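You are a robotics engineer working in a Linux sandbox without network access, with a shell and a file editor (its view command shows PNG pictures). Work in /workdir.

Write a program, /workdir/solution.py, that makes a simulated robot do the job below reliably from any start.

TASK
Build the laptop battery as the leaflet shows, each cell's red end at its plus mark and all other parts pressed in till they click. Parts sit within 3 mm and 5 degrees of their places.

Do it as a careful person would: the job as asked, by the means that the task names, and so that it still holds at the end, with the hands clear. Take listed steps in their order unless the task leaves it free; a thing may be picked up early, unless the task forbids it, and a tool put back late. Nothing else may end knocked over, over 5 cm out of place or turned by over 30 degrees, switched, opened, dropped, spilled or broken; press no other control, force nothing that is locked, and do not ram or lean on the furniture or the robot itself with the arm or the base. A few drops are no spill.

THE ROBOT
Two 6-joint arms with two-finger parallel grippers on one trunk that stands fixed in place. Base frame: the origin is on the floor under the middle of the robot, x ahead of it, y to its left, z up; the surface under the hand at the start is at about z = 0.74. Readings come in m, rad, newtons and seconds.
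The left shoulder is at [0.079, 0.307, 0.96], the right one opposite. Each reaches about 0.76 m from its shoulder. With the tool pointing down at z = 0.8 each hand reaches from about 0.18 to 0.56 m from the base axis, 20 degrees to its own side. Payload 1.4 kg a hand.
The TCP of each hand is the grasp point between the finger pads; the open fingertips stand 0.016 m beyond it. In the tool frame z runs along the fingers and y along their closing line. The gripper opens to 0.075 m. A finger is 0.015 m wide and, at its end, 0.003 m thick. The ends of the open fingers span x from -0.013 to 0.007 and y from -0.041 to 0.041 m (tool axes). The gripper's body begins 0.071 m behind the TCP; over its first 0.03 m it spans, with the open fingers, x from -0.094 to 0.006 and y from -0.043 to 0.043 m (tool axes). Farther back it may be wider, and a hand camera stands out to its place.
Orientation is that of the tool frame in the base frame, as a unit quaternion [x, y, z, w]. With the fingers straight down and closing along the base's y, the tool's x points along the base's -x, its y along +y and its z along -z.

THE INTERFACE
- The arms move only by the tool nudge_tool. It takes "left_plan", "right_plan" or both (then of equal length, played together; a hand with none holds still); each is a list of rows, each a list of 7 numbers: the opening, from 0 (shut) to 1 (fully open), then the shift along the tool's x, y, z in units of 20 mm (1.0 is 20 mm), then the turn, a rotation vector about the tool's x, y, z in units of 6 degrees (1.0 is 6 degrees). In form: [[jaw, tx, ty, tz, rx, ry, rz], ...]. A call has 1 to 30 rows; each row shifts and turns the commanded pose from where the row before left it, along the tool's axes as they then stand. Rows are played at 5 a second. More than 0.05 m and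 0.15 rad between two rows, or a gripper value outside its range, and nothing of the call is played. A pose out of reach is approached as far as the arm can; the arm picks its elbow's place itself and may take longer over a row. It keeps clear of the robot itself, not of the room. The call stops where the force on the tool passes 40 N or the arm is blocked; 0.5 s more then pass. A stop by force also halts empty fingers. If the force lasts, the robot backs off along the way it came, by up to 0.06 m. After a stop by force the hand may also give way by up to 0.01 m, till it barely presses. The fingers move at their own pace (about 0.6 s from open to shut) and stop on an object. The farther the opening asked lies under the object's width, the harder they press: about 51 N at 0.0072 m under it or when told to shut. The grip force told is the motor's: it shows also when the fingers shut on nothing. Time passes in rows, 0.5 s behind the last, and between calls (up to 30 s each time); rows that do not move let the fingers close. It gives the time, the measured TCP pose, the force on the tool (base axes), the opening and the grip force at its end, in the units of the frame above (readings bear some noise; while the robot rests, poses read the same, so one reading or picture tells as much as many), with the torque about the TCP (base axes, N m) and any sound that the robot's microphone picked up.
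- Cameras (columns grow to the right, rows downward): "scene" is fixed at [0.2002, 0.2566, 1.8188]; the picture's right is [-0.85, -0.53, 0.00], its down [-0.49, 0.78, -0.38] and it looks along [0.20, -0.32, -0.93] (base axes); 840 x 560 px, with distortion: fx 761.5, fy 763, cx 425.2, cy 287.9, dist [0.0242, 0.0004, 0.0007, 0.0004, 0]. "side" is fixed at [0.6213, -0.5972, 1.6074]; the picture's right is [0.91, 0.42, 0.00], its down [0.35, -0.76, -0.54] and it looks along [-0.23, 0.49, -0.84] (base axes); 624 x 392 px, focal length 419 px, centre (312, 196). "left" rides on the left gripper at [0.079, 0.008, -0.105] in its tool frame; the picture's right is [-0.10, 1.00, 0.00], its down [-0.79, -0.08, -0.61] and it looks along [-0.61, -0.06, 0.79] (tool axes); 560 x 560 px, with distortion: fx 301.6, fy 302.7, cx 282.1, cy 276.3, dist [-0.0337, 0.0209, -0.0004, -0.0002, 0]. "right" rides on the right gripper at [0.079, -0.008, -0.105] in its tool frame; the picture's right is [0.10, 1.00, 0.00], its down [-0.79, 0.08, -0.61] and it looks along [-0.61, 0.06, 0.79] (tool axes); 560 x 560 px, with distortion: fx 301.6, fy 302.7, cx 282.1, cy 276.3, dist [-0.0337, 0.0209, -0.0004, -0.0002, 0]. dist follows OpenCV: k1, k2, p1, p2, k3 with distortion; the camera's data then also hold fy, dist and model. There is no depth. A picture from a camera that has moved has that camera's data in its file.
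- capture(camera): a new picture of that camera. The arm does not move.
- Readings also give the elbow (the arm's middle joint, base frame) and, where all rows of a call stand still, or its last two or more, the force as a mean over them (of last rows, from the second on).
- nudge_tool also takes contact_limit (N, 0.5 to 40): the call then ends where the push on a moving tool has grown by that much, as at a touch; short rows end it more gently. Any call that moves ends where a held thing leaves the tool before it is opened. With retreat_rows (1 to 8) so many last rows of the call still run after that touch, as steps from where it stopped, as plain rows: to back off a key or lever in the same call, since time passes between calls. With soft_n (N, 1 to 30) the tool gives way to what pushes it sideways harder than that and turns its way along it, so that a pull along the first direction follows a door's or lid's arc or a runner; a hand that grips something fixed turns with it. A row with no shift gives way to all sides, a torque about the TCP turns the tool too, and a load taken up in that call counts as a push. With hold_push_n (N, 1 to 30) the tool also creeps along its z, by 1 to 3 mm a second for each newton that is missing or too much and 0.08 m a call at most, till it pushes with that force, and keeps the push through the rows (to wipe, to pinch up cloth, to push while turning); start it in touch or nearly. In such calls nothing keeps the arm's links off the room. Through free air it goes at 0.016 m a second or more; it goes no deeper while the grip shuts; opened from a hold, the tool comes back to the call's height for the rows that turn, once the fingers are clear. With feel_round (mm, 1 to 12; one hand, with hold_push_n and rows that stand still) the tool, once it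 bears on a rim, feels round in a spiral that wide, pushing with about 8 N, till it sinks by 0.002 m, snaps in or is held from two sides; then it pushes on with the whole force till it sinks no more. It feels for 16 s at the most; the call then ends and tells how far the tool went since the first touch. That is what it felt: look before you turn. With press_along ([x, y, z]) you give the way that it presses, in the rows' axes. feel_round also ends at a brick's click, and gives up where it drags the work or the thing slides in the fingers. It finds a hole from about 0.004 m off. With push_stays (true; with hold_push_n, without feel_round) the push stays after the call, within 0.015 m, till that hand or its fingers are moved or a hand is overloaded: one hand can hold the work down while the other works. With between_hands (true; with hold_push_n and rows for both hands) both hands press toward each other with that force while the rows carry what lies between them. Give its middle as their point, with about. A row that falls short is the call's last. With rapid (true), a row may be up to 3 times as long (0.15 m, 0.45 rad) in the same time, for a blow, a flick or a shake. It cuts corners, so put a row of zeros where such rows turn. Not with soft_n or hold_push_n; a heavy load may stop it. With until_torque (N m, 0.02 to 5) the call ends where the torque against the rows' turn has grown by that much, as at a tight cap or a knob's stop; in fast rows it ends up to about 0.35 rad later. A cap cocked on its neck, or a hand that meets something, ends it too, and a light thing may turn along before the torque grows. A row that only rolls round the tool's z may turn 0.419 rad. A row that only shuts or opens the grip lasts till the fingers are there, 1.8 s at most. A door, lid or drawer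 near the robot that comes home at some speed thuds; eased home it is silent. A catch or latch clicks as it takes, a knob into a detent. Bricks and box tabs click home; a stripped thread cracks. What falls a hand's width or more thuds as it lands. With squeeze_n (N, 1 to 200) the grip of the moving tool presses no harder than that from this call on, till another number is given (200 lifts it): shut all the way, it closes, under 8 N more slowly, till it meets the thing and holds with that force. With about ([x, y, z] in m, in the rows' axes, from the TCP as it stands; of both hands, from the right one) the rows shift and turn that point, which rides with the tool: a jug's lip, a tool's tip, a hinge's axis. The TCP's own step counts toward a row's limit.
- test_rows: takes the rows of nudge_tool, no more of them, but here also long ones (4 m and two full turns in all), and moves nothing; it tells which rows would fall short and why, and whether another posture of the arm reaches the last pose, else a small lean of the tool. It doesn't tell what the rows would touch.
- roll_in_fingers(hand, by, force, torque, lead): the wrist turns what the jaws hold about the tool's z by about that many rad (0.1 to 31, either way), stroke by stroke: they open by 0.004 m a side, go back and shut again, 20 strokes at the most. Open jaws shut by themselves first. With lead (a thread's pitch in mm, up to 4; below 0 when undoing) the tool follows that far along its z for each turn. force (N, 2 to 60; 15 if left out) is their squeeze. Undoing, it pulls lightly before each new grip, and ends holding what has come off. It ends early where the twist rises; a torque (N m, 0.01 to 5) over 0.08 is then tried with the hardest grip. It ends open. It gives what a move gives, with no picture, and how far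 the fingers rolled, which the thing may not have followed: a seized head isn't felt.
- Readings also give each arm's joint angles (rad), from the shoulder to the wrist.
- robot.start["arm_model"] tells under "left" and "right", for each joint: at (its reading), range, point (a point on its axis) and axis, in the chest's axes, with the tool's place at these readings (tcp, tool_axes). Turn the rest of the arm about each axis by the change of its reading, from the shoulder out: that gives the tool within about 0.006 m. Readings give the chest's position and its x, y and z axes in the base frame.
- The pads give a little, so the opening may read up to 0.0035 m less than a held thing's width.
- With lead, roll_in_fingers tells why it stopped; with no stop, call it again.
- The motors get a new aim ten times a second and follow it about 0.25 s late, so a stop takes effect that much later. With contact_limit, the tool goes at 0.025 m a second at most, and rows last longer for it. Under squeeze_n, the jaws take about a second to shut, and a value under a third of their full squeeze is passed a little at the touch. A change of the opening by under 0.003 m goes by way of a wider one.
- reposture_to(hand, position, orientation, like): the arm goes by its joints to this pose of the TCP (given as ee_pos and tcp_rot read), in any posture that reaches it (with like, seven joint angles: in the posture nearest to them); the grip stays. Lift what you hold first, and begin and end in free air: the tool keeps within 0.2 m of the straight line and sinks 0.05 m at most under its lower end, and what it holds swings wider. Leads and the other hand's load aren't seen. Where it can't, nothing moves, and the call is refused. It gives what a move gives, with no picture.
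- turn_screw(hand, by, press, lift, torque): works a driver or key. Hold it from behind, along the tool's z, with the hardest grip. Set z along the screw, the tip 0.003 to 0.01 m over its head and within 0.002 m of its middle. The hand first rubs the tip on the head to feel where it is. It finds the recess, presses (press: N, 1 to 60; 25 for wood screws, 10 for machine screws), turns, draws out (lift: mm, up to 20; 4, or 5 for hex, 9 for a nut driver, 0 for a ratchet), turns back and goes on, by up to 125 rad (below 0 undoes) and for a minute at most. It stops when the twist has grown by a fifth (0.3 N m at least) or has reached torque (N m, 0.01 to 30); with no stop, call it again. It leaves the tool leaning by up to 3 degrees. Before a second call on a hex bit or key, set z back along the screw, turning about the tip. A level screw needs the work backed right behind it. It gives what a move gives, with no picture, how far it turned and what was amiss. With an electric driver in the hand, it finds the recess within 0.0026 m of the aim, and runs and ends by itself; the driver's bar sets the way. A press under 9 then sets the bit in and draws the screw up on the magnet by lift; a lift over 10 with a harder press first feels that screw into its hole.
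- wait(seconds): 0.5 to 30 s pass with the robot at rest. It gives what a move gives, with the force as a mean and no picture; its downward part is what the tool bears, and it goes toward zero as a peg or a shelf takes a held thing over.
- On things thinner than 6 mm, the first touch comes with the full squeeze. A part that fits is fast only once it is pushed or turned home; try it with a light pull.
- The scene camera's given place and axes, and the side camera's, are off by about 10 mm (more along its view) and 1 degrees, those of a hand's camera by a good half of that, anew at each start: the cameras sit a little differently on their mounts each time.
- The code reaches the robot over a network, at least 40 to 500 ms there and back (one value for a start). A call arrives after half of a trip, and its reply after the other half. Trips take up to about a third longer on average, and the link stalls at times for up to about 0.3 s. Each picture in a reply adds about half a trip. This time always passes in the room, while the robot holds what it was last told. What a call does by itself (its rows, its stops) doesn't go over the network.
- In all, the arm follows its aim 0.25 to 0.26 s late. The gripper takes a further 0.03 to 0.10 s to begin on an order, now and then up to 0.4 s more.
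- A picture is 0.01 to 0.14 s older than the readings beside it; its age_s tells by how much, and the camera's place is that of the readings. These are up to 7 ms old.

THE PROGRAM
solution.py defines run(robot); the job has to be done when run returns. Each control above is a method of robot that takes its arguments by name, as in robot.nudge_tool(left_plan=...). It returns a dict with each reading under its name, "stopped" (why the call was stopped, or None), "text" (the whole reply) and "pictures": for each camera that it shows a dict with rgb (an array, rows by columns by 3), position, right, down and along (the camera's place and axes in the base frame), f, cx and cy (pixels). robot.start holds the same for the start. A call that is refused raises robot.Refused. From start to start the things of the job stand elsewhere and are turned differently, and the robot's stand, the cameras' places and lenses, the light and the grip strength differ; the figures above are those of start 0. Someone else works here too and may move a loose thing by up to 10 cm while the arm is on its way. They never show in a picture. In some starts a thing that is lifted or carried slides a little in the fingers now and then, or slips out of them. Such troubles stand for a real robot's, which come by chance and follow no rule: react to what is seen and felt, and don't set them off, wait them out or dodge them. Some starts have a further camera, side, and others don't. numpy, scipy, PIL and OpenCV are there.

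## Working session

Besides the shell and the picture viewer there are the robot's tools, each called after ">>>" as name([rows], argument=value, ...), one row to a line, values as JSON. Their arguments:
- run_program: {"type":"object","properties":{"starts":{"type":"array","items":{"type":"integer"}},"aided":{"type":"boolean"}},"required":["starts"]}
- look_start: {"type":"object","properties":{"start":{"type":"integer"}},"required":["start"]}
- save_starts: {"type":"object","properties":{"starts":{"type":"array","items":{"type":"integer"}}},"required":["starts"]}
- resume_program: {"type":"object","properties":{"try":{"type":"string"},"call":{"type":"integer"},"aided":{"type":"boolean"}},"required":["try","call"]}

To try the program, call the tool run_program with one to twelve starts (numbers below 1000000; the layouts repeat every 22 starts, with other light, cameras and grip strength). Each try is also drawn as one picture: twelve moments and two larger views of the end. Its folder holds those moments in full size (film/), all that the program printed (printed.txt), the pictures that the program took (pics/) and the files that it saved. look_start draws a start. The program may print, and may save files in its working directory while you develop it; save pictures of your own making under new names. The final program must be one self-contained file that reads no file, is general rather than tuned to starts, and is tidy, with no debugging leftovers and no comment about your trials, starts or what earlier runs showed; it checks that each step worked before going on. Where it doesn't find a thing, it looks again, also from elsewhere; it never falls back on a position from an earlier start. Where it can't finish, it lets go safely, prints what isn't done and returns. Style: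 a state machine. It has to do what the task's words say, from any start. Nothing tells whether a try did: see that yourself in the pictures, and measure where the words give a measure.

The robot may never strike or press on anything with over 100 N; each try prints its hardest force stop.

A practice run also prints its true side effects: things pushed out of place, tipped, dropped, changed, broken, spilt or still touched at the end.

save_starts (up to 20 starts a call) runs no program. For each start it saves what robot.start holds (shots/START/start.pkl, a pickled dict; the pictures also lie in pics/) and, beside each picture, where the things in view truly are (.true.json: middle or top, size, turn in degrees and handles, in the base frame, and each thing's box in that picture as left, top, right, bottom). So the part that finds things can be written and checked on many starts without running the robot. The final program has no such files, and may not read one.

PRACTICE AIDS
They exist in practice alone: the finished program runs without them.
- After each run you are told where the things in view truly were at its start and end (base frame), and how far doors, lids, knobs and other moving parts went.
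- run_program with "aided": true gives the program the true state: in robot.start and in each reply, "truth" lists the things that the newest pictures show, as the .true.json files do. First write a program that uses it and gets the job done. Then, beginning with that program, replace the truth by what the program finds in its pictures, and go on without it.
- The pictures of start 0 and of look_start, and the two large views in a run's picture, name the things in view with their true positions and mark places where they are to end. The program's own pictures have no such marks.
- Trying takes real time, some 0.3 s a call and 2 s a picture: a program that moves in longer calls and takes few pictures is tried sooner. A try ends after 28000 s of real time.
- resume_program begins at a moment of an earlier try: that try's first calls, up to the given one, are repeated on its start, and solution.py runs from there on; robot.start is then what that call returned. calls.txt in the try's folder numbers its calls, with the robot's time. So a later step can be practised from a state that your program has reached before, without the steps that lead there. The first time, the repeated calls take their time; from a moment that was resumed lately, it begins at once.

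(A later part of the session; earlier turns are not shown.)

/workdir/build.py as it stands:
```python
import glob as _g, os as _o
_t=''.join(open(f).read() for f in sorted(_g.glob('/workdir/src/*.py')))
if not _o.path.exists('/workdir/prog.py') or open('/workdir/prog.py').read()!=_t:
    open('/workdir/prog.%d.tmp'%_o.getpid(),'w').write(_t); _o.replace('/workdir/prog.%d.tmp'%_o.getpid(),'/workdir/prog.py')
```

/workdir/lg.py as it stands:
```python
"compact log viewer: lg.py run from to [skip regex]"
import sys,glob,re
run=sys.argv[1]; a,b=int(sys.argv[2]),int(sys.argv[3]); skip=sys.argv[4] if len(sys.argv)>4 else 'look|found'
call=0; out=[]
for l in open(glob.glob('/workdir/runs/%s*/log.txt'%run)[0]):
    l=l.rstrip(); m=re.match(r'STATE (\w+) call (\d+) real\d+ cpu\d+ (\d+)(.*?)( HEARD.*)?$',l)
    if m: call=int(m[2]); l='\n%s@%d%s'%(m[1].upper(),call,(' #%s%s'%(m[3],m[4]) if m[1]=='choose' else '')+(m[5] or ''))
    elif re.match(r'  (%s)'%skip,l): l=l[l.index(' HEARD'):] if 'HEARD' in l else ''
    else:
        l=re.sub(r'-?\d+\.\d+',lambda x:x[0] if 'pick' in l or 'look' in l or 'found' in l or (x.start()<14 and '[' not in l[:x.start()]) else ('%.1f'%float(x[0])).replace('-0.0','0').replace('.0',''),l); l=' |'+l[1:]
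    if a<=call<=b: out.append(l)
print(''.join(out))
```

>>> run_program(starts=[7,8,9,10,11,12,13,14], aided=true)

```text
start 7: the program ran to its end; ended at 1166 s after 378 calls; force stops 0; side effects: none; picture: runs/035_start7/film.png
truly, at the start (base frame, m): green cell middle [0.354, 0.132, 0.751], turned -153.0 degrees; green cell middle [0.435, 0.196, 0.749], turned 144.0 degrees; green cell middle [0.484, 0.125, 0.753], turned -90.0 degrees; green cell middle [0.526, 0.125, 0.753], turned -90.0 degrees; green cell middle [0.517, 0.191, 0.749], turned 177.0 degrees; green cell middle [0.568, 0.13, 0.753], turned -90.0 degrees; orange contact plate middle [0.352, -0.346, 0.749], turned 133.0 degrees; orange contact plate middle [0.385, -0.158, 0.749], turned 18.0 degrees; orange contact plate middle [0.448, -0.017, 0.749], turned 151.0 degrees; orange contact plate middle [0.765, -0.336, 0.749], turned 15.0 degrees; green protection board middle [0.344, -0.022, 0.748], turned 88.0 degrees; white connector block middle [0.441, -0.278, 0.749], turned -127.0 degrees; blue charge gauge middle [0.341, -0.277, 0.748], turned 85.0 degrees; yellow heat sensor middle [0.377, 0.073, 0.748], turned 51.0 degrees; black battery lid middle [0.63, -0.065, 0.749], turned -90.0 degrees; red locking tab middle [0.505, -0.306, 0.748], turned 38.0 degrees
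truly, at the end (base frame, m): green cell middle [0.354, 0.132, 0.751], turned -153.0 degrees; green cell middle [0.435, 0.196, 0.749], turned 144.0 degrees; green cell middle [0.484, 0.125, 0.753], turned -90.0 degrees; green cell middle [0.526, 0.125, 0.753], turned -90.0 degrees; green cell middle [0.517, 0.191, 0.749], turned 177.0 degrees; green cell middle [0.568, 0.13, 0.753], turned -90.0 degrees; orange contact plate middle [0.505, -0.065, 0.758], turned 90.0 degrees; orange contact plate middle [0.505, -0.208, 0.758], turned -90.0 degrees; orange contact plate middle [0.505, -0.136, 0.758], turned 90.0 degrees; orange contact plate middle [0.765, -0.336, 0.749], turned 15.0 degrees; green protection board middle [0.344, -0.022, 0.748], turned 88.0 degrees; white connector block middle [0.441, -0.278, 0.749], turned -127.0 degrees; blue charge gauge middle [0.341, -0.277, 0.748], turned 85.0 degrees; yellow heat sensor middle [0.377, 0.073, 0.748], turned 51.0 degrees; black battery lid middle [0.63, -0.065, 0.749], turned -90.0 degrees; red locking tab middle [0.505, -0.306, 0.748], turned 38.0 degrees
Giving up: the contact plate would not go in.
Not done: contact plate, protection board, connector block, charge gauge, heat sensor, cell, cell, cell, cell, cell, cell, lid, locking tab, locking tab, grey pad, grey pad
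fitted 3 calls 378 real 1357

start 8: the program ran to its end; ended at 2338 s after 1118 calls; force stops 0; side effects: none; picture: runs/035_start8/film.png
truly, at the start (base frame, m): green cell middle [0.267, 0.207, 0.752], turned -6.0 degrees; green cell middle [0.342, 0.225, 0.753], turned -90.0 degrees; green cell middle [0.384, 0.225, 0.753], turned -90.0 degrees; green cell middle [0.426, 0.225, 0.753], turned -90.0 degrees; green cell middle [0.468, 0.225, 0.753], turned -90.0 degrees; green cell middle [0.633, 0.284, 0.749], turned -11.0 degrees; orange contact plate middle [0.561, 0.201, 0.749], turned 42.0 degrees; orange contact plate middle [0.423, -0.216, 0.749], turned -160.0 degrees; orange contact plate middle [0.59, -0.071, 0.749], turned 15.0 degrees; orange contact plate middle [0.341, -0.058, 0.749], turned 11.0 degrees; green protection board middle [0.279, -0.12, 0.748], turned 22.0 degrees; white connector block middle [0.338, -0.257, 0.749], turned 120.0 degrees; blue charge gauge middle [0.603, -0.308, 0.748], turned -2.0 degrees; yellow heat sensor middle [0.595, 0.131, 0.748], turned 116.0 degrees; black battery lid middle [0.53, 0.035, 0.749], turned -90.0 degrees; red locking tab middle [0.466, 0.022, 0.748], turned -160.0 degrees
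truly, at the end (base frame, m): green cell middle [0.393, -0.072, 0.758], turned -91.0 degrees; green cell middle [0.416, -0.001, 0.758], turned -90.0 degrees; green cell middle [0.415, -0.072, 0.758], turned -91.0 degrees; green cell middle [0.417, 0.072, 0.758], turned -91.0 degrees; green cell middle [0.395, 0.07, 0.767], turned -90.0 degrees; green cell middle [0.394, -0.001, 0.758], turned -91.0 degrees; orange contact plate middle [0.405, 0.036, 0.758], turned 90.0 degrees; orange contact plate middle [0.405, -0.036, 0.758], turned 90.0 degrees; orange contact plate middle [0.406, 0.107, 0.758], turned 90.0 degrees; orange contact plate middle [0.404, -0.107, 0.758], turned -91.0 degrees; green protection board middle [0.432, 0.064, 0.757], turned -91.0 degrees; white connector block middle [0.432, -0.006, 0.758], turned 89.0 degrees; blue charge gauge middle [0.431, -0.052, 0.758], turned 89.0 degrees; yellow heat sensor middle [0.431, -0.09, 0.758], turned 90.0 degrees; black battery lid middle [0.544, 0.061, 0.749], turned -91.0 degrees; red locking tab middle [0.466, 0.022, 0.748], turned -160.0 degrees
Giving up: the cell would not go in.
Not done: cell, lid, locking tab, locking tab, grey pad, grey pad
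fitted 13 calls 1118 real 2091

start 9: the program ran to its end; ended at 673 s after 452 calls; force stops 0; side effects: none; picture: runs/035_start9/film.png
truly, at the start (base frame, m): green cell middle [0.322, 0.25, 0.749], turned -31.0 degrees; green cell middle [0.257, 0.08, 0.749], turned -79.0 degrees; green cell middle [0.363, 0.244, 0.749], turned 90.0 degrees; green cell middle [0.403, 0.185, 0.753], turned 102.0 degrees; green cell middle [0.468, 0.175, 0.753], turned -90.0 degrees; green cell middle [0.584, 0.21, 0.749], turned -30.0 degrees; orange contact plate middle [0.611, -0.21, 0.749], turned -156.0 degrees; orange contact plate middle [0.37, -0.314, 0.749], turned -16.0 degrees; orange contact plate middle [0.262, -0.243, 0.749], turned 138.0 degrees; orange contact plate middle [0.478, -0.011, 0.749], turned -20.0 degrees; green protection board middle [0.407, -0.283, 0.748], turned -97.0 degrees; white connector block middle [0.337, -0.017, 0.749], turned -167.0 degrees; blue charge gauge middle [0.302, -0.126, 0.748], turned 5.0 degrees; yellow heat sensor middle [0.326, -0.065, 0.748], turned 37.0 degrees; black battery lid middle [0.537, -0.006, 0.749], turned -91.0 degrees; red locking tab middle [0.648, -0.337, 0.748], turned 18.0 degrees
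truly, at the end (base frame, m): green cell middle [0.322, 0.25, 0.749], turned -31.0 degrees; green cell middle [0.257, 0.08, 0.749], turned -79.0 degrees; green cell middle [0.363, 0.244, 0.749], turned 90.0 degrees; green cell middle [0.403, 0.185, 0.753], turned 102.0 degrees; green cell middle [0.468, 0.175, 0.753], turned -90.0 degrees; green cell middle [0.584, 0.21, 0.749], turned -30.0 degrees; orange contact plate middle [0.407, 0.058, 0.767], turned -179.0 degrees; orange contact plate middle [0.404, -0.158, 0.758], turned -89.0 degrees; orange contact plate middle [0.404, -0.086, 0.758], turned 90.0 degrees; orange contact plate middle [0.404, -0.015, 0.758], turned -90.0 degrees; green protection board middle [0.407, -0.283, 0.748], turned -97.0 degrees; white connector block middle [0.337, -0.017, 0.749], turned -167.0 degrees; blue charge gauge middle [0.302, -0.126, 0.748], turned 5.0 degrees; yellow heat sensor middle [0.326, -0.065, 0.748], turned 37.0 degrees; black battery lid middle [0.537, -0.006, 0.749], turned -91.0 degrees; red locking tab middle [0.648, -0.337, 0.748], turned 18.0 degrees
Giving up: the arm keeps being stopped.
Not done: contact plate, protection board, connector block, charge gauge, heat sensor, cell, cell, cell, cell, cell, cell, lid, locking tab, locking tab, grey pad, grey pad
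While letting go: the arm does not get to its goal.
fitted 3 calls 452 real 729

start 10: the program ran to its end; ended at 1533 s after 1006 calls; force stops 0; side effects: none; picture: runs/035_start10/film.png
truly, at the start (base frame, m): green cell middle [0.218, 0.112, 0.749], turned -120.0 degrees; green cell middle [0.283, 0.319, 0.752], turned -107.0 degrees; green cell middle [0.334, 0.275, 0.753], turned -90.0 degrees; green cell middle [0.386, 0.234, 0.752], turned 118.0 degrees; green cell middle [0.521, 0.323, 0.749], turned 15.0 degrees; green cell middle [0.513, 0.251, 0.749], turned 79.0 degrees; orange contact plate middle [0.543, 0.182, 0.749], turned 169.0 degrees; orange contact plate middle [0.234, -0.021, 0.749], turned 119.0 degrees; orange contact plate middle [0.592, -0.181, 0.749], turned -82.0 degrees; orange contact plate middle [0.536, -0.149, 0.749], turned 154.0 degrees; green protection board middle [0.253, -0.091, 0.748], turned 145.0 degrees; white connector block middle [0.211, 0.052, 0.749], turned -158.0 degrees; blue charge gauge middle [0.349, -0.14, 0.748], turned -94.0 degrees; yellow heat sensor middle [0.183, -0.055, 0.748], turned 99.0 degrees; black battery lid middle [0.469, 0.07, 0.749], turned -91.0 degrees; red locking tab middle [0.299, -0.175, 0.748], turned 150.0 degrees
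truly, at the end (base frame, m): green cell middle [0.367, 0.049, 0.758], turned -90.0 degrees; green cell middle [0.344, -0.022, 0.758], turned -90.0 degrees; green cell middle [0.366, -0.021, 0.758], turned -90.0 degrees; green cell middle [0.344, 0.049, 0.758], turned -90.0 degrees; green cell middle [0.366, 0.121, 0.758], turned -90.0 degrees; green cell middle [0.345, 0.121, 0.758], turned -90.0 degrees; orange contact plate middle [0.356, 0.157, 0.758], turned -90.0 degrees; orange contact plate middle [0.355, -0.057, 0.758], turned 90.0 degrees; orange contact plate middle [0.355, 0.086, 0.758], turned -90.0 degrees; orange contact plate middle [0.355, 0.014, 0.758], turned 90.0 degrees; green protection board middle [0.382, 0.114, 0.757], turned 90.0 degrees; white connector block middle [0.382, 0.044, 0.758], turned 90.0 degrees; blue charge gauge middle [0.382, -0.002, 0.758], turned -91.0 degrees; black battery lid middle [0.36, 0.05, 0.765], turned -90.0 degrees; red locking tab middle [0.36, -0.076, 0.757], turned 90.0 degrees; grey rubber foot middle [0.354, 0.142, 0.776], turned 90.0 degrees
The battery is built.
fitted 19 calls 1006 real 1624

start 11: the program ran to its end; ended at 1548 s after 470 calls; force stops 0; side effects: none; picture: runs/035_start11/film.png
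truly, at the start (base frame, m): green cell middle [0.365, 0.028, 0.749], turned -40.0 degrees; green cell middle [0.436, 0.084, 0.749], turned 122.0 degrees; green cell middle [0.454, 0.194, 0.754], turned -151.0 degrees; green cell middle [0.526, 0.175, 0.753], turned -90.0 degrees; green cell middle [0.568, 0.195, 0.753], turned -90.0 degrees; green cell middle [0.631, 0.209, 0.753], turned 59.0 degrees; orange contact plate middle [0.568, -0.12, 0.749], turned 18.0 degrees; orange contact plate middle [0.415, -0.196, 0.749], turned -17.0 degrees; orange contact plate middle [0.461, -0.267, 0.749], turned -88.0 degrees; orange contact plate middle [0.725, -0.183, 0.749], turned 133.0 degrees; green protection board middle [0.339, 0.231, 0.748], turned -158.0 degrees; white connector block middle [0.421, -0.339, 0.749], turned 168.0 degrees; blue charge gauge middle [0.567, -0.245, 0.748], turned 84.0 degrees; yellow heat sensor middle [0.415, -0.12, 0.748], turned 16.0 degrees; black battery lid middle [0.648, -0.005, 0.749], turned -100.0 degrees; red locking tab middle [0.356, -0.137, 0.748], turned -121.0 degrees
truly, at the end (base frame, m): green cell middle [0.365, 0.028, 0.749], turned -40.0 degrees; green cell middle [0.436, 0.084, 0.749], turned 122.0 degrees; green cell middle [0.454, 0.194, 0.754], turned -151.0 degrees; green cell middle [0.526, 0.175, 0.753], turned -90.0 degrees; green cell middle [0.568, 0.195, 0.753], turned -90.0 degrees; green cell middle [0.631, 0.209, 0.753], turned 59.0 degrees; orange contact plate middle [0.504, -0.015, 0.758], turned -90.0 degrees; orange contact plate middle [0.504, -0.158, 0.758], turned -91.0 degrees; orange contact plate middle [0.504, -0.086, 0.758], turned -90.0 degrees; orange contact plate middle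 [0.505, 0.057, 0.758], turned -90.0 degrees; green protection board middle [0.339, 0.231, 0.748], turned -158.0 degrees; white connector block middle [0.421, -0.339, 0.749], turned 168.0 degrees; blue charge gauge middle [0.567, -0.245, 0.748], turned 84.0 degrees; yellow heat sensor middle [0.415, -0.12, 0.748], turned 16.0 degrees; black battery lid middle [0.648, -0.005, 0.749], turned -100.0 degrees; red locking tab middle [0.356, -0.137, 0.748], turned -121.0 degrees
Giving up: the protection board would not go in.
Not done: protection board, connector block, charge gauge, heat sensor, cell, cell, cell, cell, cell, cell, lid, locking tab, locking tab, grey pad, grey pad
fitted 4 calls 470 real 1782

start 12: the program ran to its end; ended at 1253 s after 702 calls; force stops 0; side effects: none; picture: runs/035_start12/film.png
truly, at the start (base frame, m): green cell middle [0.262, 0.203, 0.749], turned 28.0 degrees; green cell middle [0.342, 0.275, 0.753], turned -90.0 degrees; green cell middle [0.384, 0.275, 0.753], turned -90.0 degrees; green cell middle [0.426, 0.275, 0.753], turned -90.0 degrees; green cell middle [0.468, 0.275, 0.753], turned -90.0 degrees; green cell middle [0.6, 0.338, 0.749], turned -36.0 degrees; orange contact plate middle [0.509, -0.23, 0.749], turned 31.0 degrees; orange contact plate middle [0.484, 0.187, 0.749], turned 163.0 degrees; orange contact plate middle [0.264, 0.061, 0.749], turned -25.0 degrees; orange contact plate middle [0.509, -0.131, 0.753], turned 98.0 degrees; green protection board middle [0.473, 0.013, 0.748], turned 96.0 degrees; white connector block middle [0.258, -0.025, 0.749], turned 75.0 degrees; blue charge gauge middle [0.342, -0.193, 0.748], turned -55.0 degrees; yellow heat sensor middle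 [0.324, 0.079, 0.748], turned 32.0 degrees; black battery lid middle [0.554, 0.094, 0.749], turned -81.0 degrees; red locking tab middle [0.412, -0.198, 0.748], turned 116.0 degrees
truly, at the end (base frame, m): green cell middle [0.416, -0.023, 0.758], turned -90.0 degrees; green cell middle [0.395, 0.049, 0.758], turned -90.0 degrees; green cell middle [0.417, 0.12, 0.758], turned -90.0 degrees; green cell middle [0.394, -0.021, 0.758], turned -90.0 degrees; green cell middle [0.416, 0.049, 0.758], turned -90.0 degrees; green cell middle [0.394, 0.121, 0.758], turned -90.0 degrees; orange contact plate middle [0.405, 0.014, 0.758], turned 91.0 degrees; orange contact plate middle [0.405, 0.085, 0.758], turned -90.0 degrees; orange contact plate middle [0.405, -0.058, 0.758], turned -90.0 degrees; orange contact plate middle [0.405, 0.157, 0.758], turned -90.0 degrees; green protection board middle [0.432, 0.113, 0.757], turned 90.0 degrees; white connector block middle [0.432, 0.043, 0.758], turned 90.0 degrees; blue charge gauge middle [0.432, -0.003, 0.758], turned -90.0 degrees; yellow heat sensor middle [0.432, -0.041, 0.758], turned 90.0 degrees; black battery lid middle [0.411, 0.049, 0.765], turned -90.0 degrees; red locking tab middle [0.41, -0.076, 0.757], turned -91.0 degrees
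The battery is built.
fitted 19 calls 702 real 1316

start 13: the program ran to its end; ended at 2089 s after 1060 calls; force stops 0; side effects: bp cell4 on the floor; picture: runs/035_start13/film.png
truly, at the start (base frame, m): green cell middle [0.348, 0.312, 0.749], turned 111.0 degrees; green cell middle [0.412, 0.226, 0.752], turned -66.0 degrees; green cell middle [0.459, 0.34, 0.749], turned 165.0 degrees; green cell middle [0.474, 0.239, 0.752], turned -66.0 degrees; green cell middle [0.568, 0.275, 0.753], turned -90.0 degrees; green cell middle [0.63, 0.346, 0.749], turned -21.0 degrees; orange contact plate middle [0.361, -0.126, 0.749], turned -91.0 degrees; orange contact plate middle [0.747, -0.208, 0.749], turned 18.0 degrees; orange contact plate middle [0.473, -0.133, 0.749], turned 105.0 degrees; orange contact plate middle [0.569, -0.006, 0.749], turned 137.0 degrees; green protection board middle [0.358, -0.247, 0.748], turned -2.0 degrees; white connector block middle [0.429, 0.014, 0.749], turned 73.0 degrees; blue charge gauge middle [0.523, -0.136, 0.748], turned 60.0 degrees; yellow heat sensor middle [0.333, 0.011, 0.748], turned 55.0 degrees; black battery lid middle [0.648, 0.096, 0.749], turned -82.0 degrees; red locking tab middle [0.477, -0.17, 0.748], turned 53.0 degrees
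truly, at the end (base frame, m): green cell middle [0.494, 0.05, 0.758], turned -90.0 degrees; green cell middle [0.516, -0.023, 0.758], turned -90.0 degrees; green cell middle [0.516, 0.049, 0.758], turned -90.0 degrees; green cell middle [0.495, -0.022, 0.767], turned -93.0 degrees; green cell middle [0.14, -0.046, 0.009], turned -61.0 degrees; green cell middle [0.516, 0.12, 0.758], turned -90.0 degrees; orange contact plate middle [0.505, 0.013, 0.758], turned -90.0 degrees; orange contact plate middle [0.505, 0.156, 0.758], turned 89.0 degrees; orange contact plate middle [0.505, -0.058, 0.758], turned 90.0 degrees; orange contact plate middle [0.505, 0.085, 0.758], turned 88.0 degrees; green protection board middle [0.531, 0.113, 0.757], turned -90.0 degrees; white connector block middle [0.531, 0.043, 0.758], turned 89.0 degrees; blue charge gauge middle [0.531, -0.003, 0.758], turned 90.0 degrees; yellow heat sensor middle [0.531, -0.041, 0.758], turned -90.0 degrees; black battery lid middle [0.648, 0.096, 0.749], turned -82.0 degrees; red locking tab middle [0.477, -0.17, 0.748], turned 53.0 degrees
Giving up: the cell would not go in.
Not done: cell, lid, locking tab, locking tab, grey pad, grey pad
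fitted 13 calls 1060 real 2010

start 14: the program ran to its end; ended at 877 s after 569 calls; force stops 0; side effects: none; picture: runs/035_start14/film.png
truly, at the start (base frame, m): green cell middle [0.23, 0.293, 0.749], turned 117.0 degrees; green cell middle [0.322, 0.133, 0.749], turned 145.0 degrees; green cell middle [0.365, 0.295, 0.754], turned 144.0 degrees; green cell middle [0.426, 0.275, 0.753], turned -90.0 degrees; green cell middle [0.492, 0.229, 0.752], turned -69.0 degrees; green cell middle [0.541, 0.345, 0.749], turned 63.0 degrees; orange contact plate middle [0.548, -0.224, 0.749], turned 138.0 degrees; orange contact plate middle [0.452, -0.232, 0.749], turned 92.0 degrees; orange contact plate middle [0.483, -0.102, 0.749], turned 76.0 degrees; orange contact plate middle [0.583, -0.003, 0.749], turned -146.0 degrees; green protection board middle [0.385, -0.143, 0.748], turned -165.0 degrees; white connector block middle [0.367, -0.23, 0.749], turned -8.0 degrees; blue charge gauge middle [0.219, 0.161, 0.748], turned 8.0 degrees; yellow heat sensor middle [0.27, 0.209, 0.748], turned -151.0 degrees; black battery lid middle [0.504, 0.055, 0.749], turned -100.0 degrees; red locking tab middle [0.332, 0.011, 0.748], turned 75.0 degrees
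truly, at the end (base frame, m): green cell middle [0.23, 0.293, 0.749], turned 117.0 degrees; green cell middle [0.322, 0.133, 0.749], turned 145.0 degrees; green cell middle [0.365, 0.295, 0.754], turned 144.0 degrees; green cell middle [0.426, 0.275, 0.753], turned -90.0 degrees; green cell middle [0.492, 0.229, 0.752], turned -69.0 degrees; green cell middle [0.541, 0.345, 0.749], turned 63.0 degrees; orange contact plate middle [0.405, 0.085, 0.758], turned 90.0 degrees; orange contact plate middle [0.405, 0.014, 0.758], turned 90.0 degrees; orange contact plate middle [0.405, -0.058, 0.758], turned 90.0 degrees; orange contact plate middle [0.404, 0.151, 0.76], turned -172.0 degrees; green protection board middle [0.385, -0.143, 0.748], turned -165.0 degrees; white connector block middle [0.367, -0.23, 0.749], turned -8.0 degrees; blue charge gauge middle [0.219, 0.161, 0.748], turned 8.0 degrees; yellow heat sensor middle [0.27, 0.209, 0.748], turned -151.0 degrees; black battery lid middle [0.504, 0.055, 0.749], turned -100.0 degrees; red locking tab middle [0.332, 0.011, 0.748], turned 75.0 degrees
Giving up: the arm keeps being stopped.
Not done: contact plate, protection board, connector block, charge gauge, heat sensor, cell, cell, cell, cell, cell, cell, lid, locking tab, locking tab, grey pad, grey pad
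While letting go: the arm does not get to its goal.
fitted 3 calls 569 real 936
```

```bash
cd /workdir; python ev.py 035
```

```text
035_start10 | 2:plate@152 h2.3/1.0 SET_D@163 | 3:plate@203 cost52 | 6:gauge@308 h2.2/1.0 SET_D@321 h1.7/1.0 SET_D@343 | 7:senso@385 Jolt("stopped in row 19 (left hand): the arm was blocke RECOV@389 Jolt("stopped in row 21 (right hand): the arm was block RECOV@393 astray32 astray26 Jolt('the arm does not get to its goal') RECOV@400 astray39 astray40 Jolt('the arm does not get to its goal') RECOV@408 stg42 SET_D@421 | 10:cell@513 POP t | 11:cell@549 MEND@549 a t a t h-1.7/0.3 SET_D@580 | 12:cell@616 Jolt('stopped in row 6 (left hand): the held thing left RECOV@630 SEARC@630 h-1.8/0.7 SET_D@649 Jolt('stopped in row 6 (left hand): the held thing left RECOV@668 SEARC@668 | 14:lid@718 p p TAKE_@756 SET_D@768 ins p p TAKE_@812 SET_D@822 ins p | 18:pad@964 astray39 astray36 Jolt('the arm does not get to its goal') RECOV@972
035_start11 | 0:plate@0 r | 3:plate@186 stg57 SET_D@199 | 4:board@243 SEARC@243 SEARC@291 SEARC@337 SEARC@383 SEARC@423 ABAND@469
035_start12 | 0:plate@0 r | 2:plate@154 r | 3:plate@188 h4.2/0.6 SET_D@201 | 4:board@241 r3 | 16:tab@590 stg36 h1.8/0.8 SET_D@604
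035_start13 | 0:plate@0 r3 | 1:plate@118 r | 2:plate@150 r | 3:plate@179 stg138 Jolt('the fingers do not get round the part') RECOV@190 stg161 Jolt('the fingers do not get round the part') RECOV@201 stg184 Jolt('the fingers do not get round the part') RECOV@212 stg199 h2.4/0.5 SET_D@227 h2.1/0.6 r6 ins h-1.7/0.7 SET_D@265 ins r | 4:board@309 Jolt('out of reach') RECOV@317 stg37 SET_D@331 r4 | 5:block@378 r4 ins r | 8:cell@493 h-1.9/0.6 SET_D@504 POP | 9:cell@541 MEND@541 a t a t moved h-1.7/0.5 SET_D@572 t POP TAKE_@618 ins t | 10:cell@653 t | 11:cell@687 POP POP t | 12:cell@720 POP t | 13:cell@751 cost61 h-1.8/0.6 SET_D@764 Jolt('stopped in row 3 (left hand): the held thing left RECOV@766 SEARC@766 MEND@806 a t a t a t a t a t a t a t a t a t a t a t a t SEARC@927 SEARC@971 SEARC@1015 ABAND@1059
035_start14 | 1:plate@125 r | 2:plate@157 stg43 SET_D@170 | 3:plate@212 cost49 h4.4/1.0 SET_D@225 astray29 astray29 Jolt('the arm does not get to its goal') RECOV@233 SET_D@234 astray28 astray28 Jolt('the arm does not get to its goal') RECOV@241 SET_D@242 astray30 astray30 Jolt('the arm does not get to its goal') RECOV@249 SET_D@250 astray29 astray30 Jolt('the arm does not get to its goal') RECOV@257 SET_D@258 astray29 astray29 Jolt('the arm does not get to its goal') RECOV@265 SET_D@266 astray29 astray29 Jolt('the arm does not get to its goal') RECOV@273 SET_D@274 astray30 astray30 Jolt('the arm does not get to its goal') RECOV@281 SET_D@282 astray30 astray30 Jolt('the arm does not get to its goal') RECOV@289 SET_D@290 astray31 astray31 Jolt('the arm does not get to its goal') RECOV@297 SET_D@298 astray30 astray30 Jolt('the arm does not get to its goal') RECOV@305 SET_D@306 astray31 astray32 Jolt('the arm does not get to its goal') RECOV@313 SET_D@314 astray31 astray31 Jolt('the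 arm does not get to its goal') RECOV@321 SET_D@322 astray30 astray30 Jolt('the arm does not get to its goal') RECOV@329 SET_D@330 astray30 astray30 Jolt('the arm does not get to its goal') RECOV@337 SET_D@338 astray30 astray30 Jolt('the arm does not get to its goal') RECOV@345 SET_D@346 astray30 astray31 Jolt('the arm does not get to its goal') RECOV@353 SET_D@354 astray29 astray30 Jolt('the arm does not get to its goal') RECOV@361 SET_D@362 astray30 astray30 Jolt('the arm does not get to its goal') RECOV@369 SET_
035_start7 | 0:plate@0 r | 1:plate@114 r2 | 3:plate@184 SEARC@184 SEARC@229 SEARC@245 SEARC@289 SEARC@333 ABAND@377
035_start8 | 1:plate@112 r | 2:plate@148 r | 3:plate@185 stg64 SET_D@198 astray50 astray50 Jolt('the arm does not get to its goal') RECOV@204 SET_D@205 astray25 astray25 astray25 Jolt('the arm does not get to its goal') RECOV@211 SET_D@212 astray24 astray24 astray24 Jolt('the arm does not get to its goal') RECOV@218 SET_D@219 astray25 astray26 astray26 Jolt('the arm does not get to its goal') RECOV@225 SET_D@226 astray25 astray26 astray27 Jolt('the arm does not get to its goal') RECOV@232 Jolt('stopped in row 6 (left hand): the held thing left RECOV@234 SEARC@234 | 4:board@271 r3 | 5:block@309 r5 | 7:senso@390 cost64 r | 8:cell@422 h2.0/0.9 SET_D@434 Jolt('stopped in row 6 (right hand): the held thing lef RECOV@455 SEARC@455 POP t | 9:cell@490 MEND@490 a t astray24 astray23 Jolt('the arm does not get to its goal') RECOV@506 h1.8/0.4 SET_D@521 | 10:cell@554 Jolt('the fingers do not get round the part') RECOV@564 Jolt('the fingers do not get round the part') RECOV@574 t | 11:cell@606 Jolt('the fingers do not get round the part') RECOV@617 Jolt('the fingers do not get round the part') RECOV@627 stg30 Jolt('the fingers do not get round the part') RECOV@638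 POP t | 12:cell@680 MEND@680 a t a t Jolt('the fingers do not get round the part') RECOV@709 Jolt('the fingers do not get round the part') RECOV@720 Jolt('the fingers do not get round the part') RECOV@731 Jolt('the fingers do not get round the part') RECOV@742 Jolt('the fingers do not get round the part') RECOV@755 Jolt('the fingers do not 
035_start9 | 3:plate@181 stg45 SET_D@193 astray34 astray33 Jolt('the arm does not get to its goal') RECOV@199 SET_D@200 astray31 astray31 Jolt('the arm does not get to its goal') RECOV@205 SET_D@206 astray33 astray33 Jolt('the arm does not get to its goal') RECOV@211 SET_D@212 astray33 astray34 Jolt('the arm does not get to its goal') RECOV@217 SET_D@218 astray31 astray30 Jolt('the arm does not get to its goal') RECOV@223 SET_D@224 astray32 astray32 Jolt('the arm does not get to its goal') RECOV@229 SET_D@230 astray33 astray32 Jolt('the arm does not get to its goal') RECOV@235 SET_D@236 astray32 astray32 Jolt('the arm does not get to its goal') RECOV@241 SET_D@242 astray32 astray33 Jolt('the arm does not get to its goal') RECOV@247 SET_D@248 astray32 astray32 Jolt('the arm does not get to its goal') RECOV@253 SET_D@254 astray32 astray32 Jolt('the arm does not get to its goal') RECOV@259 SET_D@260 astray33 astray33 Jolt('the arm does not get to its goal') RECOV@265 SET_D@266 astray33 astray33 Jolt('the arm does not get to its goal') RECOV@271 SET_D@272 astray32 astray33 Jolt('the arm does not get to its goal') RECOV@277 SET_D@278 astray32 astray32 Jolt('the arm does not get to its goal') RECOV@283 SET_D@284 astray31 astray31 Jolt('the arm does not get to its goal') RECOV@289 SET_D@290 astray32 astray32 Jolt('the arm does not get to its goal') RECOV@295 SET_D@296 astray33 astray34 Jolt('the arm does not get to its goal') RECOV@301 SET_D@302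 astray32 astray32 Jolt('the arm does not get to it
```

```bash
cd /workdir; python lg.py 035_start9 181 206; ls runs/035_start9 | head -20; sed -n 190,206p runs/035_start9/calls.txt | cut -c1-260
```

```text
TICK_OFF@181
CHOOSE@181 #3 contact plate | pick right 44.7 STAGED [0.629 -0.192 0.749] yaw 115 tilt 36 toolyaw 25 open 52.0 w 40.0 along -0
APPROACH@181 | locate 0.776 [1.4 -0.9 -1.4 -0.3 -0.1 0.6] | share 0.959
GRIP@185 | locate 0.81 [0.5 -2.2 -1.5 1.1 0 -0.1] | share 0.939 | gripped 0.039 [-0.2 0.6 0.6 0 -0.1 0] | hold 0.626 [-0.4 -0.1 0 0 0 -0.1] [125, 125]
SET_DOWN@193 | astray 34.4 0.6 1.7 | astray 33 0.947 1.7 | JOLT Jolt('the arm does not get to its goal')
RECOVER@199
SET_DOWN@200 | astray 31.1 0.5 1.7 | astray 31.4 0.8 1.7 | JOLT Jolt('the arm does not get to its goal')
RECOVER@205
SET_DOWN@206 | astray 33 0.366 1.7 | astray 33 0.642 1.7 | JOLT Jolt('the arm does not get to its goal')
calls.txt
film
film.png
j
log.txt
o
pics
printed.txt
rec.pkl
solution.py
survey.pkl
190 339.1 s nudge_tool
191 340.7 s nudge_tool
192 342.6 s nudge_tool
193 342.8 s capture
194 345.4 s nudge_tool
195 349.3 s nudge_tool
196 350.4 s nudge_tool
197 351.4 s reposture_to
198 352.3 s nudge_tool
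199 353.2 s reposture_to
200 355.1 s nudge_tool
201 357.2 s nudge_tool
202 358.1 s nudge_tool
203 359.0 s reposture_to
204 359.9 s nudge_tool
205 360.7 s reposture_to
206 362.7 s nudge_tool
```

```bash
cd /workdir; cat dev.py | head -70; cat src/a_base.py | sed -n 100,191p
```

```text
import sys; sys.path.insert(0,'/workdir'); exec(open('/workdir/build.py').read())
import prog; from prog import *
import pickle
np.set_printoptions(precision=4,suppress=True,linewidth=160)
DOWN=np.diag([-1.,1,-1])
def tool(p,yaw=0,pitch=0,lean=0):
    return pose(pointing(yaw,pitch,lean),p)
NOM={'left':pose(rot([-0.4973,-0.548,1.6005]),[0.079,0.008,-0.1053]),'right':pose(rot([-0.5338,-0.4834,1.4137]),[0.079,-0.008,-0.1053])}
def overlay(v,bodies,scale=3,col=(255,255,0),gamma=0.6):
    im=cv2.resize((255*np.clip((v.tone**2-4)/255.,0,1)**gamma).astype(np.uint8),None,fx=scale,fy=scale,interpolation=cv2.INTER_CUBIC)
    for sh,T in bodies:
        X=apply(T,sh.edges(apply(inv(T),v.T[:3,3]))[0]); C=apply(inv(v.T),X); uv=v.pixels(C); k=np.nonzero(v.clear(uv)&(C[:,2]>0.02))[0]
        if len(k)==0: continue
        k=k[cast(v,bodies,C[k]/C[k,2:])[0]>C[k,2]-0.4*MM]
        for u in uv[k]: im[int((u[1]+.5)*scale),int((u[0]+.5)*scale)]=col
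    return im
def sheet(ims,cols,name='v/a.png'):
    ims=list(ims)
    while len(ims)%cols: ims.append(ims[0]*0)
    cv2.imwrite('/workdir/'+name,np.vstack([np.hstack(ims[i:i+cols]) for i in range(0,len(ims),cols)])[...,::-1])
def shapefit(par,build,views,Ts,reaches,spread=None,fixed=(),others=None):
    from scipy.spatial import cKDTree
    keys=[k for k in par if k not in fixed]; x=np.array([par[k] for k in keys],float)
    for it,rng in enumerate(reaches):
        mk=lambda x:build({**par,**dict(zip(keys,x))})
        sh=Shape(mk(x)); b0=np.array([s[1:] for s in mk(x)],float).reshape(-1,3,2); dX=[]
        for j in range(len(x)):
            b=(np.sort(np.array([s[1:] for s in mk(x+np.eye(len(x))[j]*0.01)],float).reshape(-1,3,2),2)-np.sort(b0,2))/0.01*MM
            dX.append(b[sh.solid,:,0]+sh.share*(b[...,1]-b[...,0])[sh.solid])
        dX=np.array(dX); tree=cKDTree(sh.points); Js=[];Ss=[];Ms=[];shs=[]
        for n,v in enumerate(views):
            ot=others[n] if others else []
            if spread is not None and it>0:
                M,s_,_=fit_motion(v,[(sh,Ts[n])],ot,Ts[n],spread,[2,2]); Ts[n]=M@Ts[n]; shs.append(s_)
            f=edge_matches(v,[(sh,Ts[n])],ot,rng,it>1,most=3000)
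            if f is None: continue
            X,nr,shift,merit=f; k=tree.query(apply(inv(Ts[n]),X))[1]; uv=v.project(X)
            G=np.stack([((v.project(X+e*1e-5)-uv)*nr).sum(1)/1e-5 for e in Ts[n][:3,:3].T],1)
            Js.append(np.einsum('pkc,kc->kp',dX[:,k],G)); Ss.append(shift); Ms.append(merit)
        J=np.vstack(Js); S=np.vstack(Ss); Mt=np.vstack(Ms); d=np.zeros(len(x))
        for width in np.geomspace(rng/1.5,0.6,10):
            w=Mt*np.exp(-0.5*((S-(J@d)[:,None])/width)**2); w/=w.sum(1,keepdims=True)+0.15
            H=(J*w.sum(1)[:,None]).T@J+np.eye(len(x))*2; d=np.linalg.solve(H,J.T@(w*S).sum(1))
        x+=d; it==len(reaches)-1 and print(len(J),round(w.sum(1).mean(),3),np.round(shs,2))
    out={**par,**{k:round(float(a),2) for k,a in zip(keys,x)}}; print(out); return out
class Rec:
    "records all replies for offline replay"
    def __init__(s,robot): s._r=robot; s.start=robot.start; s.Refused=robot.Refused; s.f=open('rec.pkl','wb'); s.n=0; s.sounds=[]; s.last=robot.start; s._put('start',{},robot.start)
    def _put(s,name,kw,r):
        r=dict(r)
        if r.get('pictures'): r['pictures']={k:{**p,'rgb':cv2.imencode('.jpg',np.ascontiguousarray(p['rgb']),[1,95])[1]} for k,p in r['pictures'].items()}
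        pickle.dump((name,kw,r),s.f); s.f.flush()
    def __getattr__(s,name):
        def call(**kw):
            r=getattr(s._r,name)(**kw); s.n+=1; s._put(name,kw,r); s.last=r; s.sounds+=[r['heard']] if r.get('heard') else []; return r
        return call
def records(run):
    import glob
    f=open(glob.glob('/workdir/runs/%s*/rec.pkl'%run)[0],'rb')
    while True:
        try: name,kw,r=pickle.load(f)
        except (EOFError,pickle.UnpicklingError): return
        if r.get('pictures'): r['pictures']={k:{**p,'rgb':cv2.imdecode(p['rgb'],1)} for k,p in r['pictures'].items()}
        yield name,kw,r
def mmdeg(T): return (untwist(T)*[1000,1000,1000,57.3,57.3,57.3]).round(2)
def survey(s):
    import glob
    d=pickle.load(open(sorted(glob.glob('/workdir/runs/*_start%d/survey.pkl'%s))[-1],'rb'))
    for v in d['views']:
        if v.tone is None: v.tone=np.sqrt(v.rgb.astype(np.float32)+4); del v.rgb
    return pose(A[:3, :3] @ rot(s * turn), A[:3, 3] + s * (B[:3, 3] - A[:3, 3]))


class Kinematics:
    """Forward and inverse kinematics of one arm, from robot.start["arm_model"]."""

    JOINTS = [0, 1, 3, 4, 5, 6]

    def __init__(self, model, chest):
        pick = self.JOINTS
        self.at = np.array(model["at"])[pick]
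        self.low, self.high = np.array(model["range"])[pick].T
        self.points = apply(chest, np.array(model["point"])[pick])
        self.axes = unit(np.array(model["axis"])[pick] @ chest[:3, :3].T)
        u, _, vt = np.linalg.svd(np.array(model["tool_axes"]).T)
        self.tool = chest @ pose(u @ vt, model["tcp"])
        P, A = self.points, self.axes
        along = np.linalg.lstsq(np.c_[A[4], -A[5]], P[5] - P[4], rcond=None)[0]
        wrist = P[5] + along[1] * A[5]
        self.wrist_in_tool = apply(inv(self.tool), wrist)
        self.base = P[0]
        out = unit(np.cross(A[1], UP))
        self.azimuth = math.atan2(out[1], out[0])
        flat = [complex((p - P[0]) @ out, p[2]) for p in (P[1], P[2], P[3], wrist)]
        self.shoulder = flat[0]
        self.links = np.diff(flat)
        self.straight = self.at[2] - np.angle(self.links[0] / self.links[1])
        self.low[2] = self.straight + 0.19
        self.lean = math.asin(self.tool[:3, 2] @ A[1])
        self.heading = complex(self.tool[:3, 2] @ out, self.tool[2, 2])
        self.heading /= abs(self.heading)
        self.lean_sign = np.sign(np.cross(A[4], self.tool[:3, 2]) @ A[1])
        self.roll_sign = np.sign(A[5] @ self.tool[:3, 2])
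        self.roll = math.atan2(A[1] @ self.tool[:3, 0], A[1] @ self.tool[:3, 1])

    def frames(self, q):
        """The motion of each link away from the model's posture."""
        T, out = np.eye(4), []
        for p, a, d in zip(self.points, self.axes, q - self.at):
            R = rot(a * d)
            T = T @ pose(R, p - R @ p)
            out.append(T)
        return out

    def forward(self, q):
        return self.frames(q)[-1] @ self.tool

    def jacobian(self, q):
        frames = self.frames(q)
        tip = (frames[-1] @ self.tool)[:3, 3]
        axes = np.array([F[:3, :3] @ a for F, a in zip(frames, self.axes)])
        points = np.array([apply(F, p) for F, p in zip(frames, self.points)])
        return np.c_[np.cross(axes, tip - points), axes].T

    def room(self, q):
        """How far (rad) joint angles are from the nearest limit."""
        return np.minimum(q - self.low, self.high - q).min(-1)

    def solve(self, T):
        """Joint angles for a stack of poses; the elbow is straight for those that are too far."""
        R = T[..., :3, :3]
        w = R @ self.wrist_in_tool + T[..., :3, 3]
        d = w - self.base
        azimuth = np.arctan2(d[..., 1], d[..., 0])
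        out = np.stack([np.cos(azimuth), np.sin(azimuth), 0 * azimuth], -1)
        side = np.stack([-np.sin(azimuth), np.cos(azimuth), 0 * azimuth], -1)
        z = R[..., 2]
        heading = (z * out).sum(-1) + 1j * z[..., 2]
        turn = heading / np.maximum(abs(heading), 1e-9) / self.heading
        reach = np.hypot(d[..., 0], d[..., 1]) + 1j * w[..., 2] - turn * self.links[2] - self.shoulder
        a, b = abs(self.links[:2])
        cosine = (abs(reach) ** 2 - a * a - b * b) / (2 * a * b)
        bend = np.arccos(np.clip(cosine, -1, 1))
        upper = np.angle(reach) + np.arctan2(b * np.sin(bend), a + b * np.cos(bend))
        first = wrap(np.angle(self.links[0]) - upper)
        second = wrap(np.angle(self.links[1]) - upper + bend)
        lean = np.arcsin(np.clip((z * side).sum(-1), -1, 1))
        roll = np.arctan2((side * R[..., 0]).sum(-1), (side * R[..., 1]).sum(-1))
        q = self.at + np.stack([self.axes[0, 2] * (azimuth - self.azimuth), first, second - first,
                                wrap(-np.angle(turn) - second), self.lean_sign * (lean - self.lean),
                                self.roll_sign * (roll - self.roll)], -1)
        q[..., 5] = wrap(q[..., 5])
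        return q

    def inverse(self, T):
        """Joint angles for one pose, polished on the full model."""
        q = self.solve(T)
        if self.room(q) > 0:
            now = self.forward(q)
            miss = np.r_[T[:3, 3] - now[:3, 3], rotvec(T[:3, :3] @ now[:3, :3].T)]
            q = q + np.linalg.solve(self.jacobian(q), miss)
        return q
```

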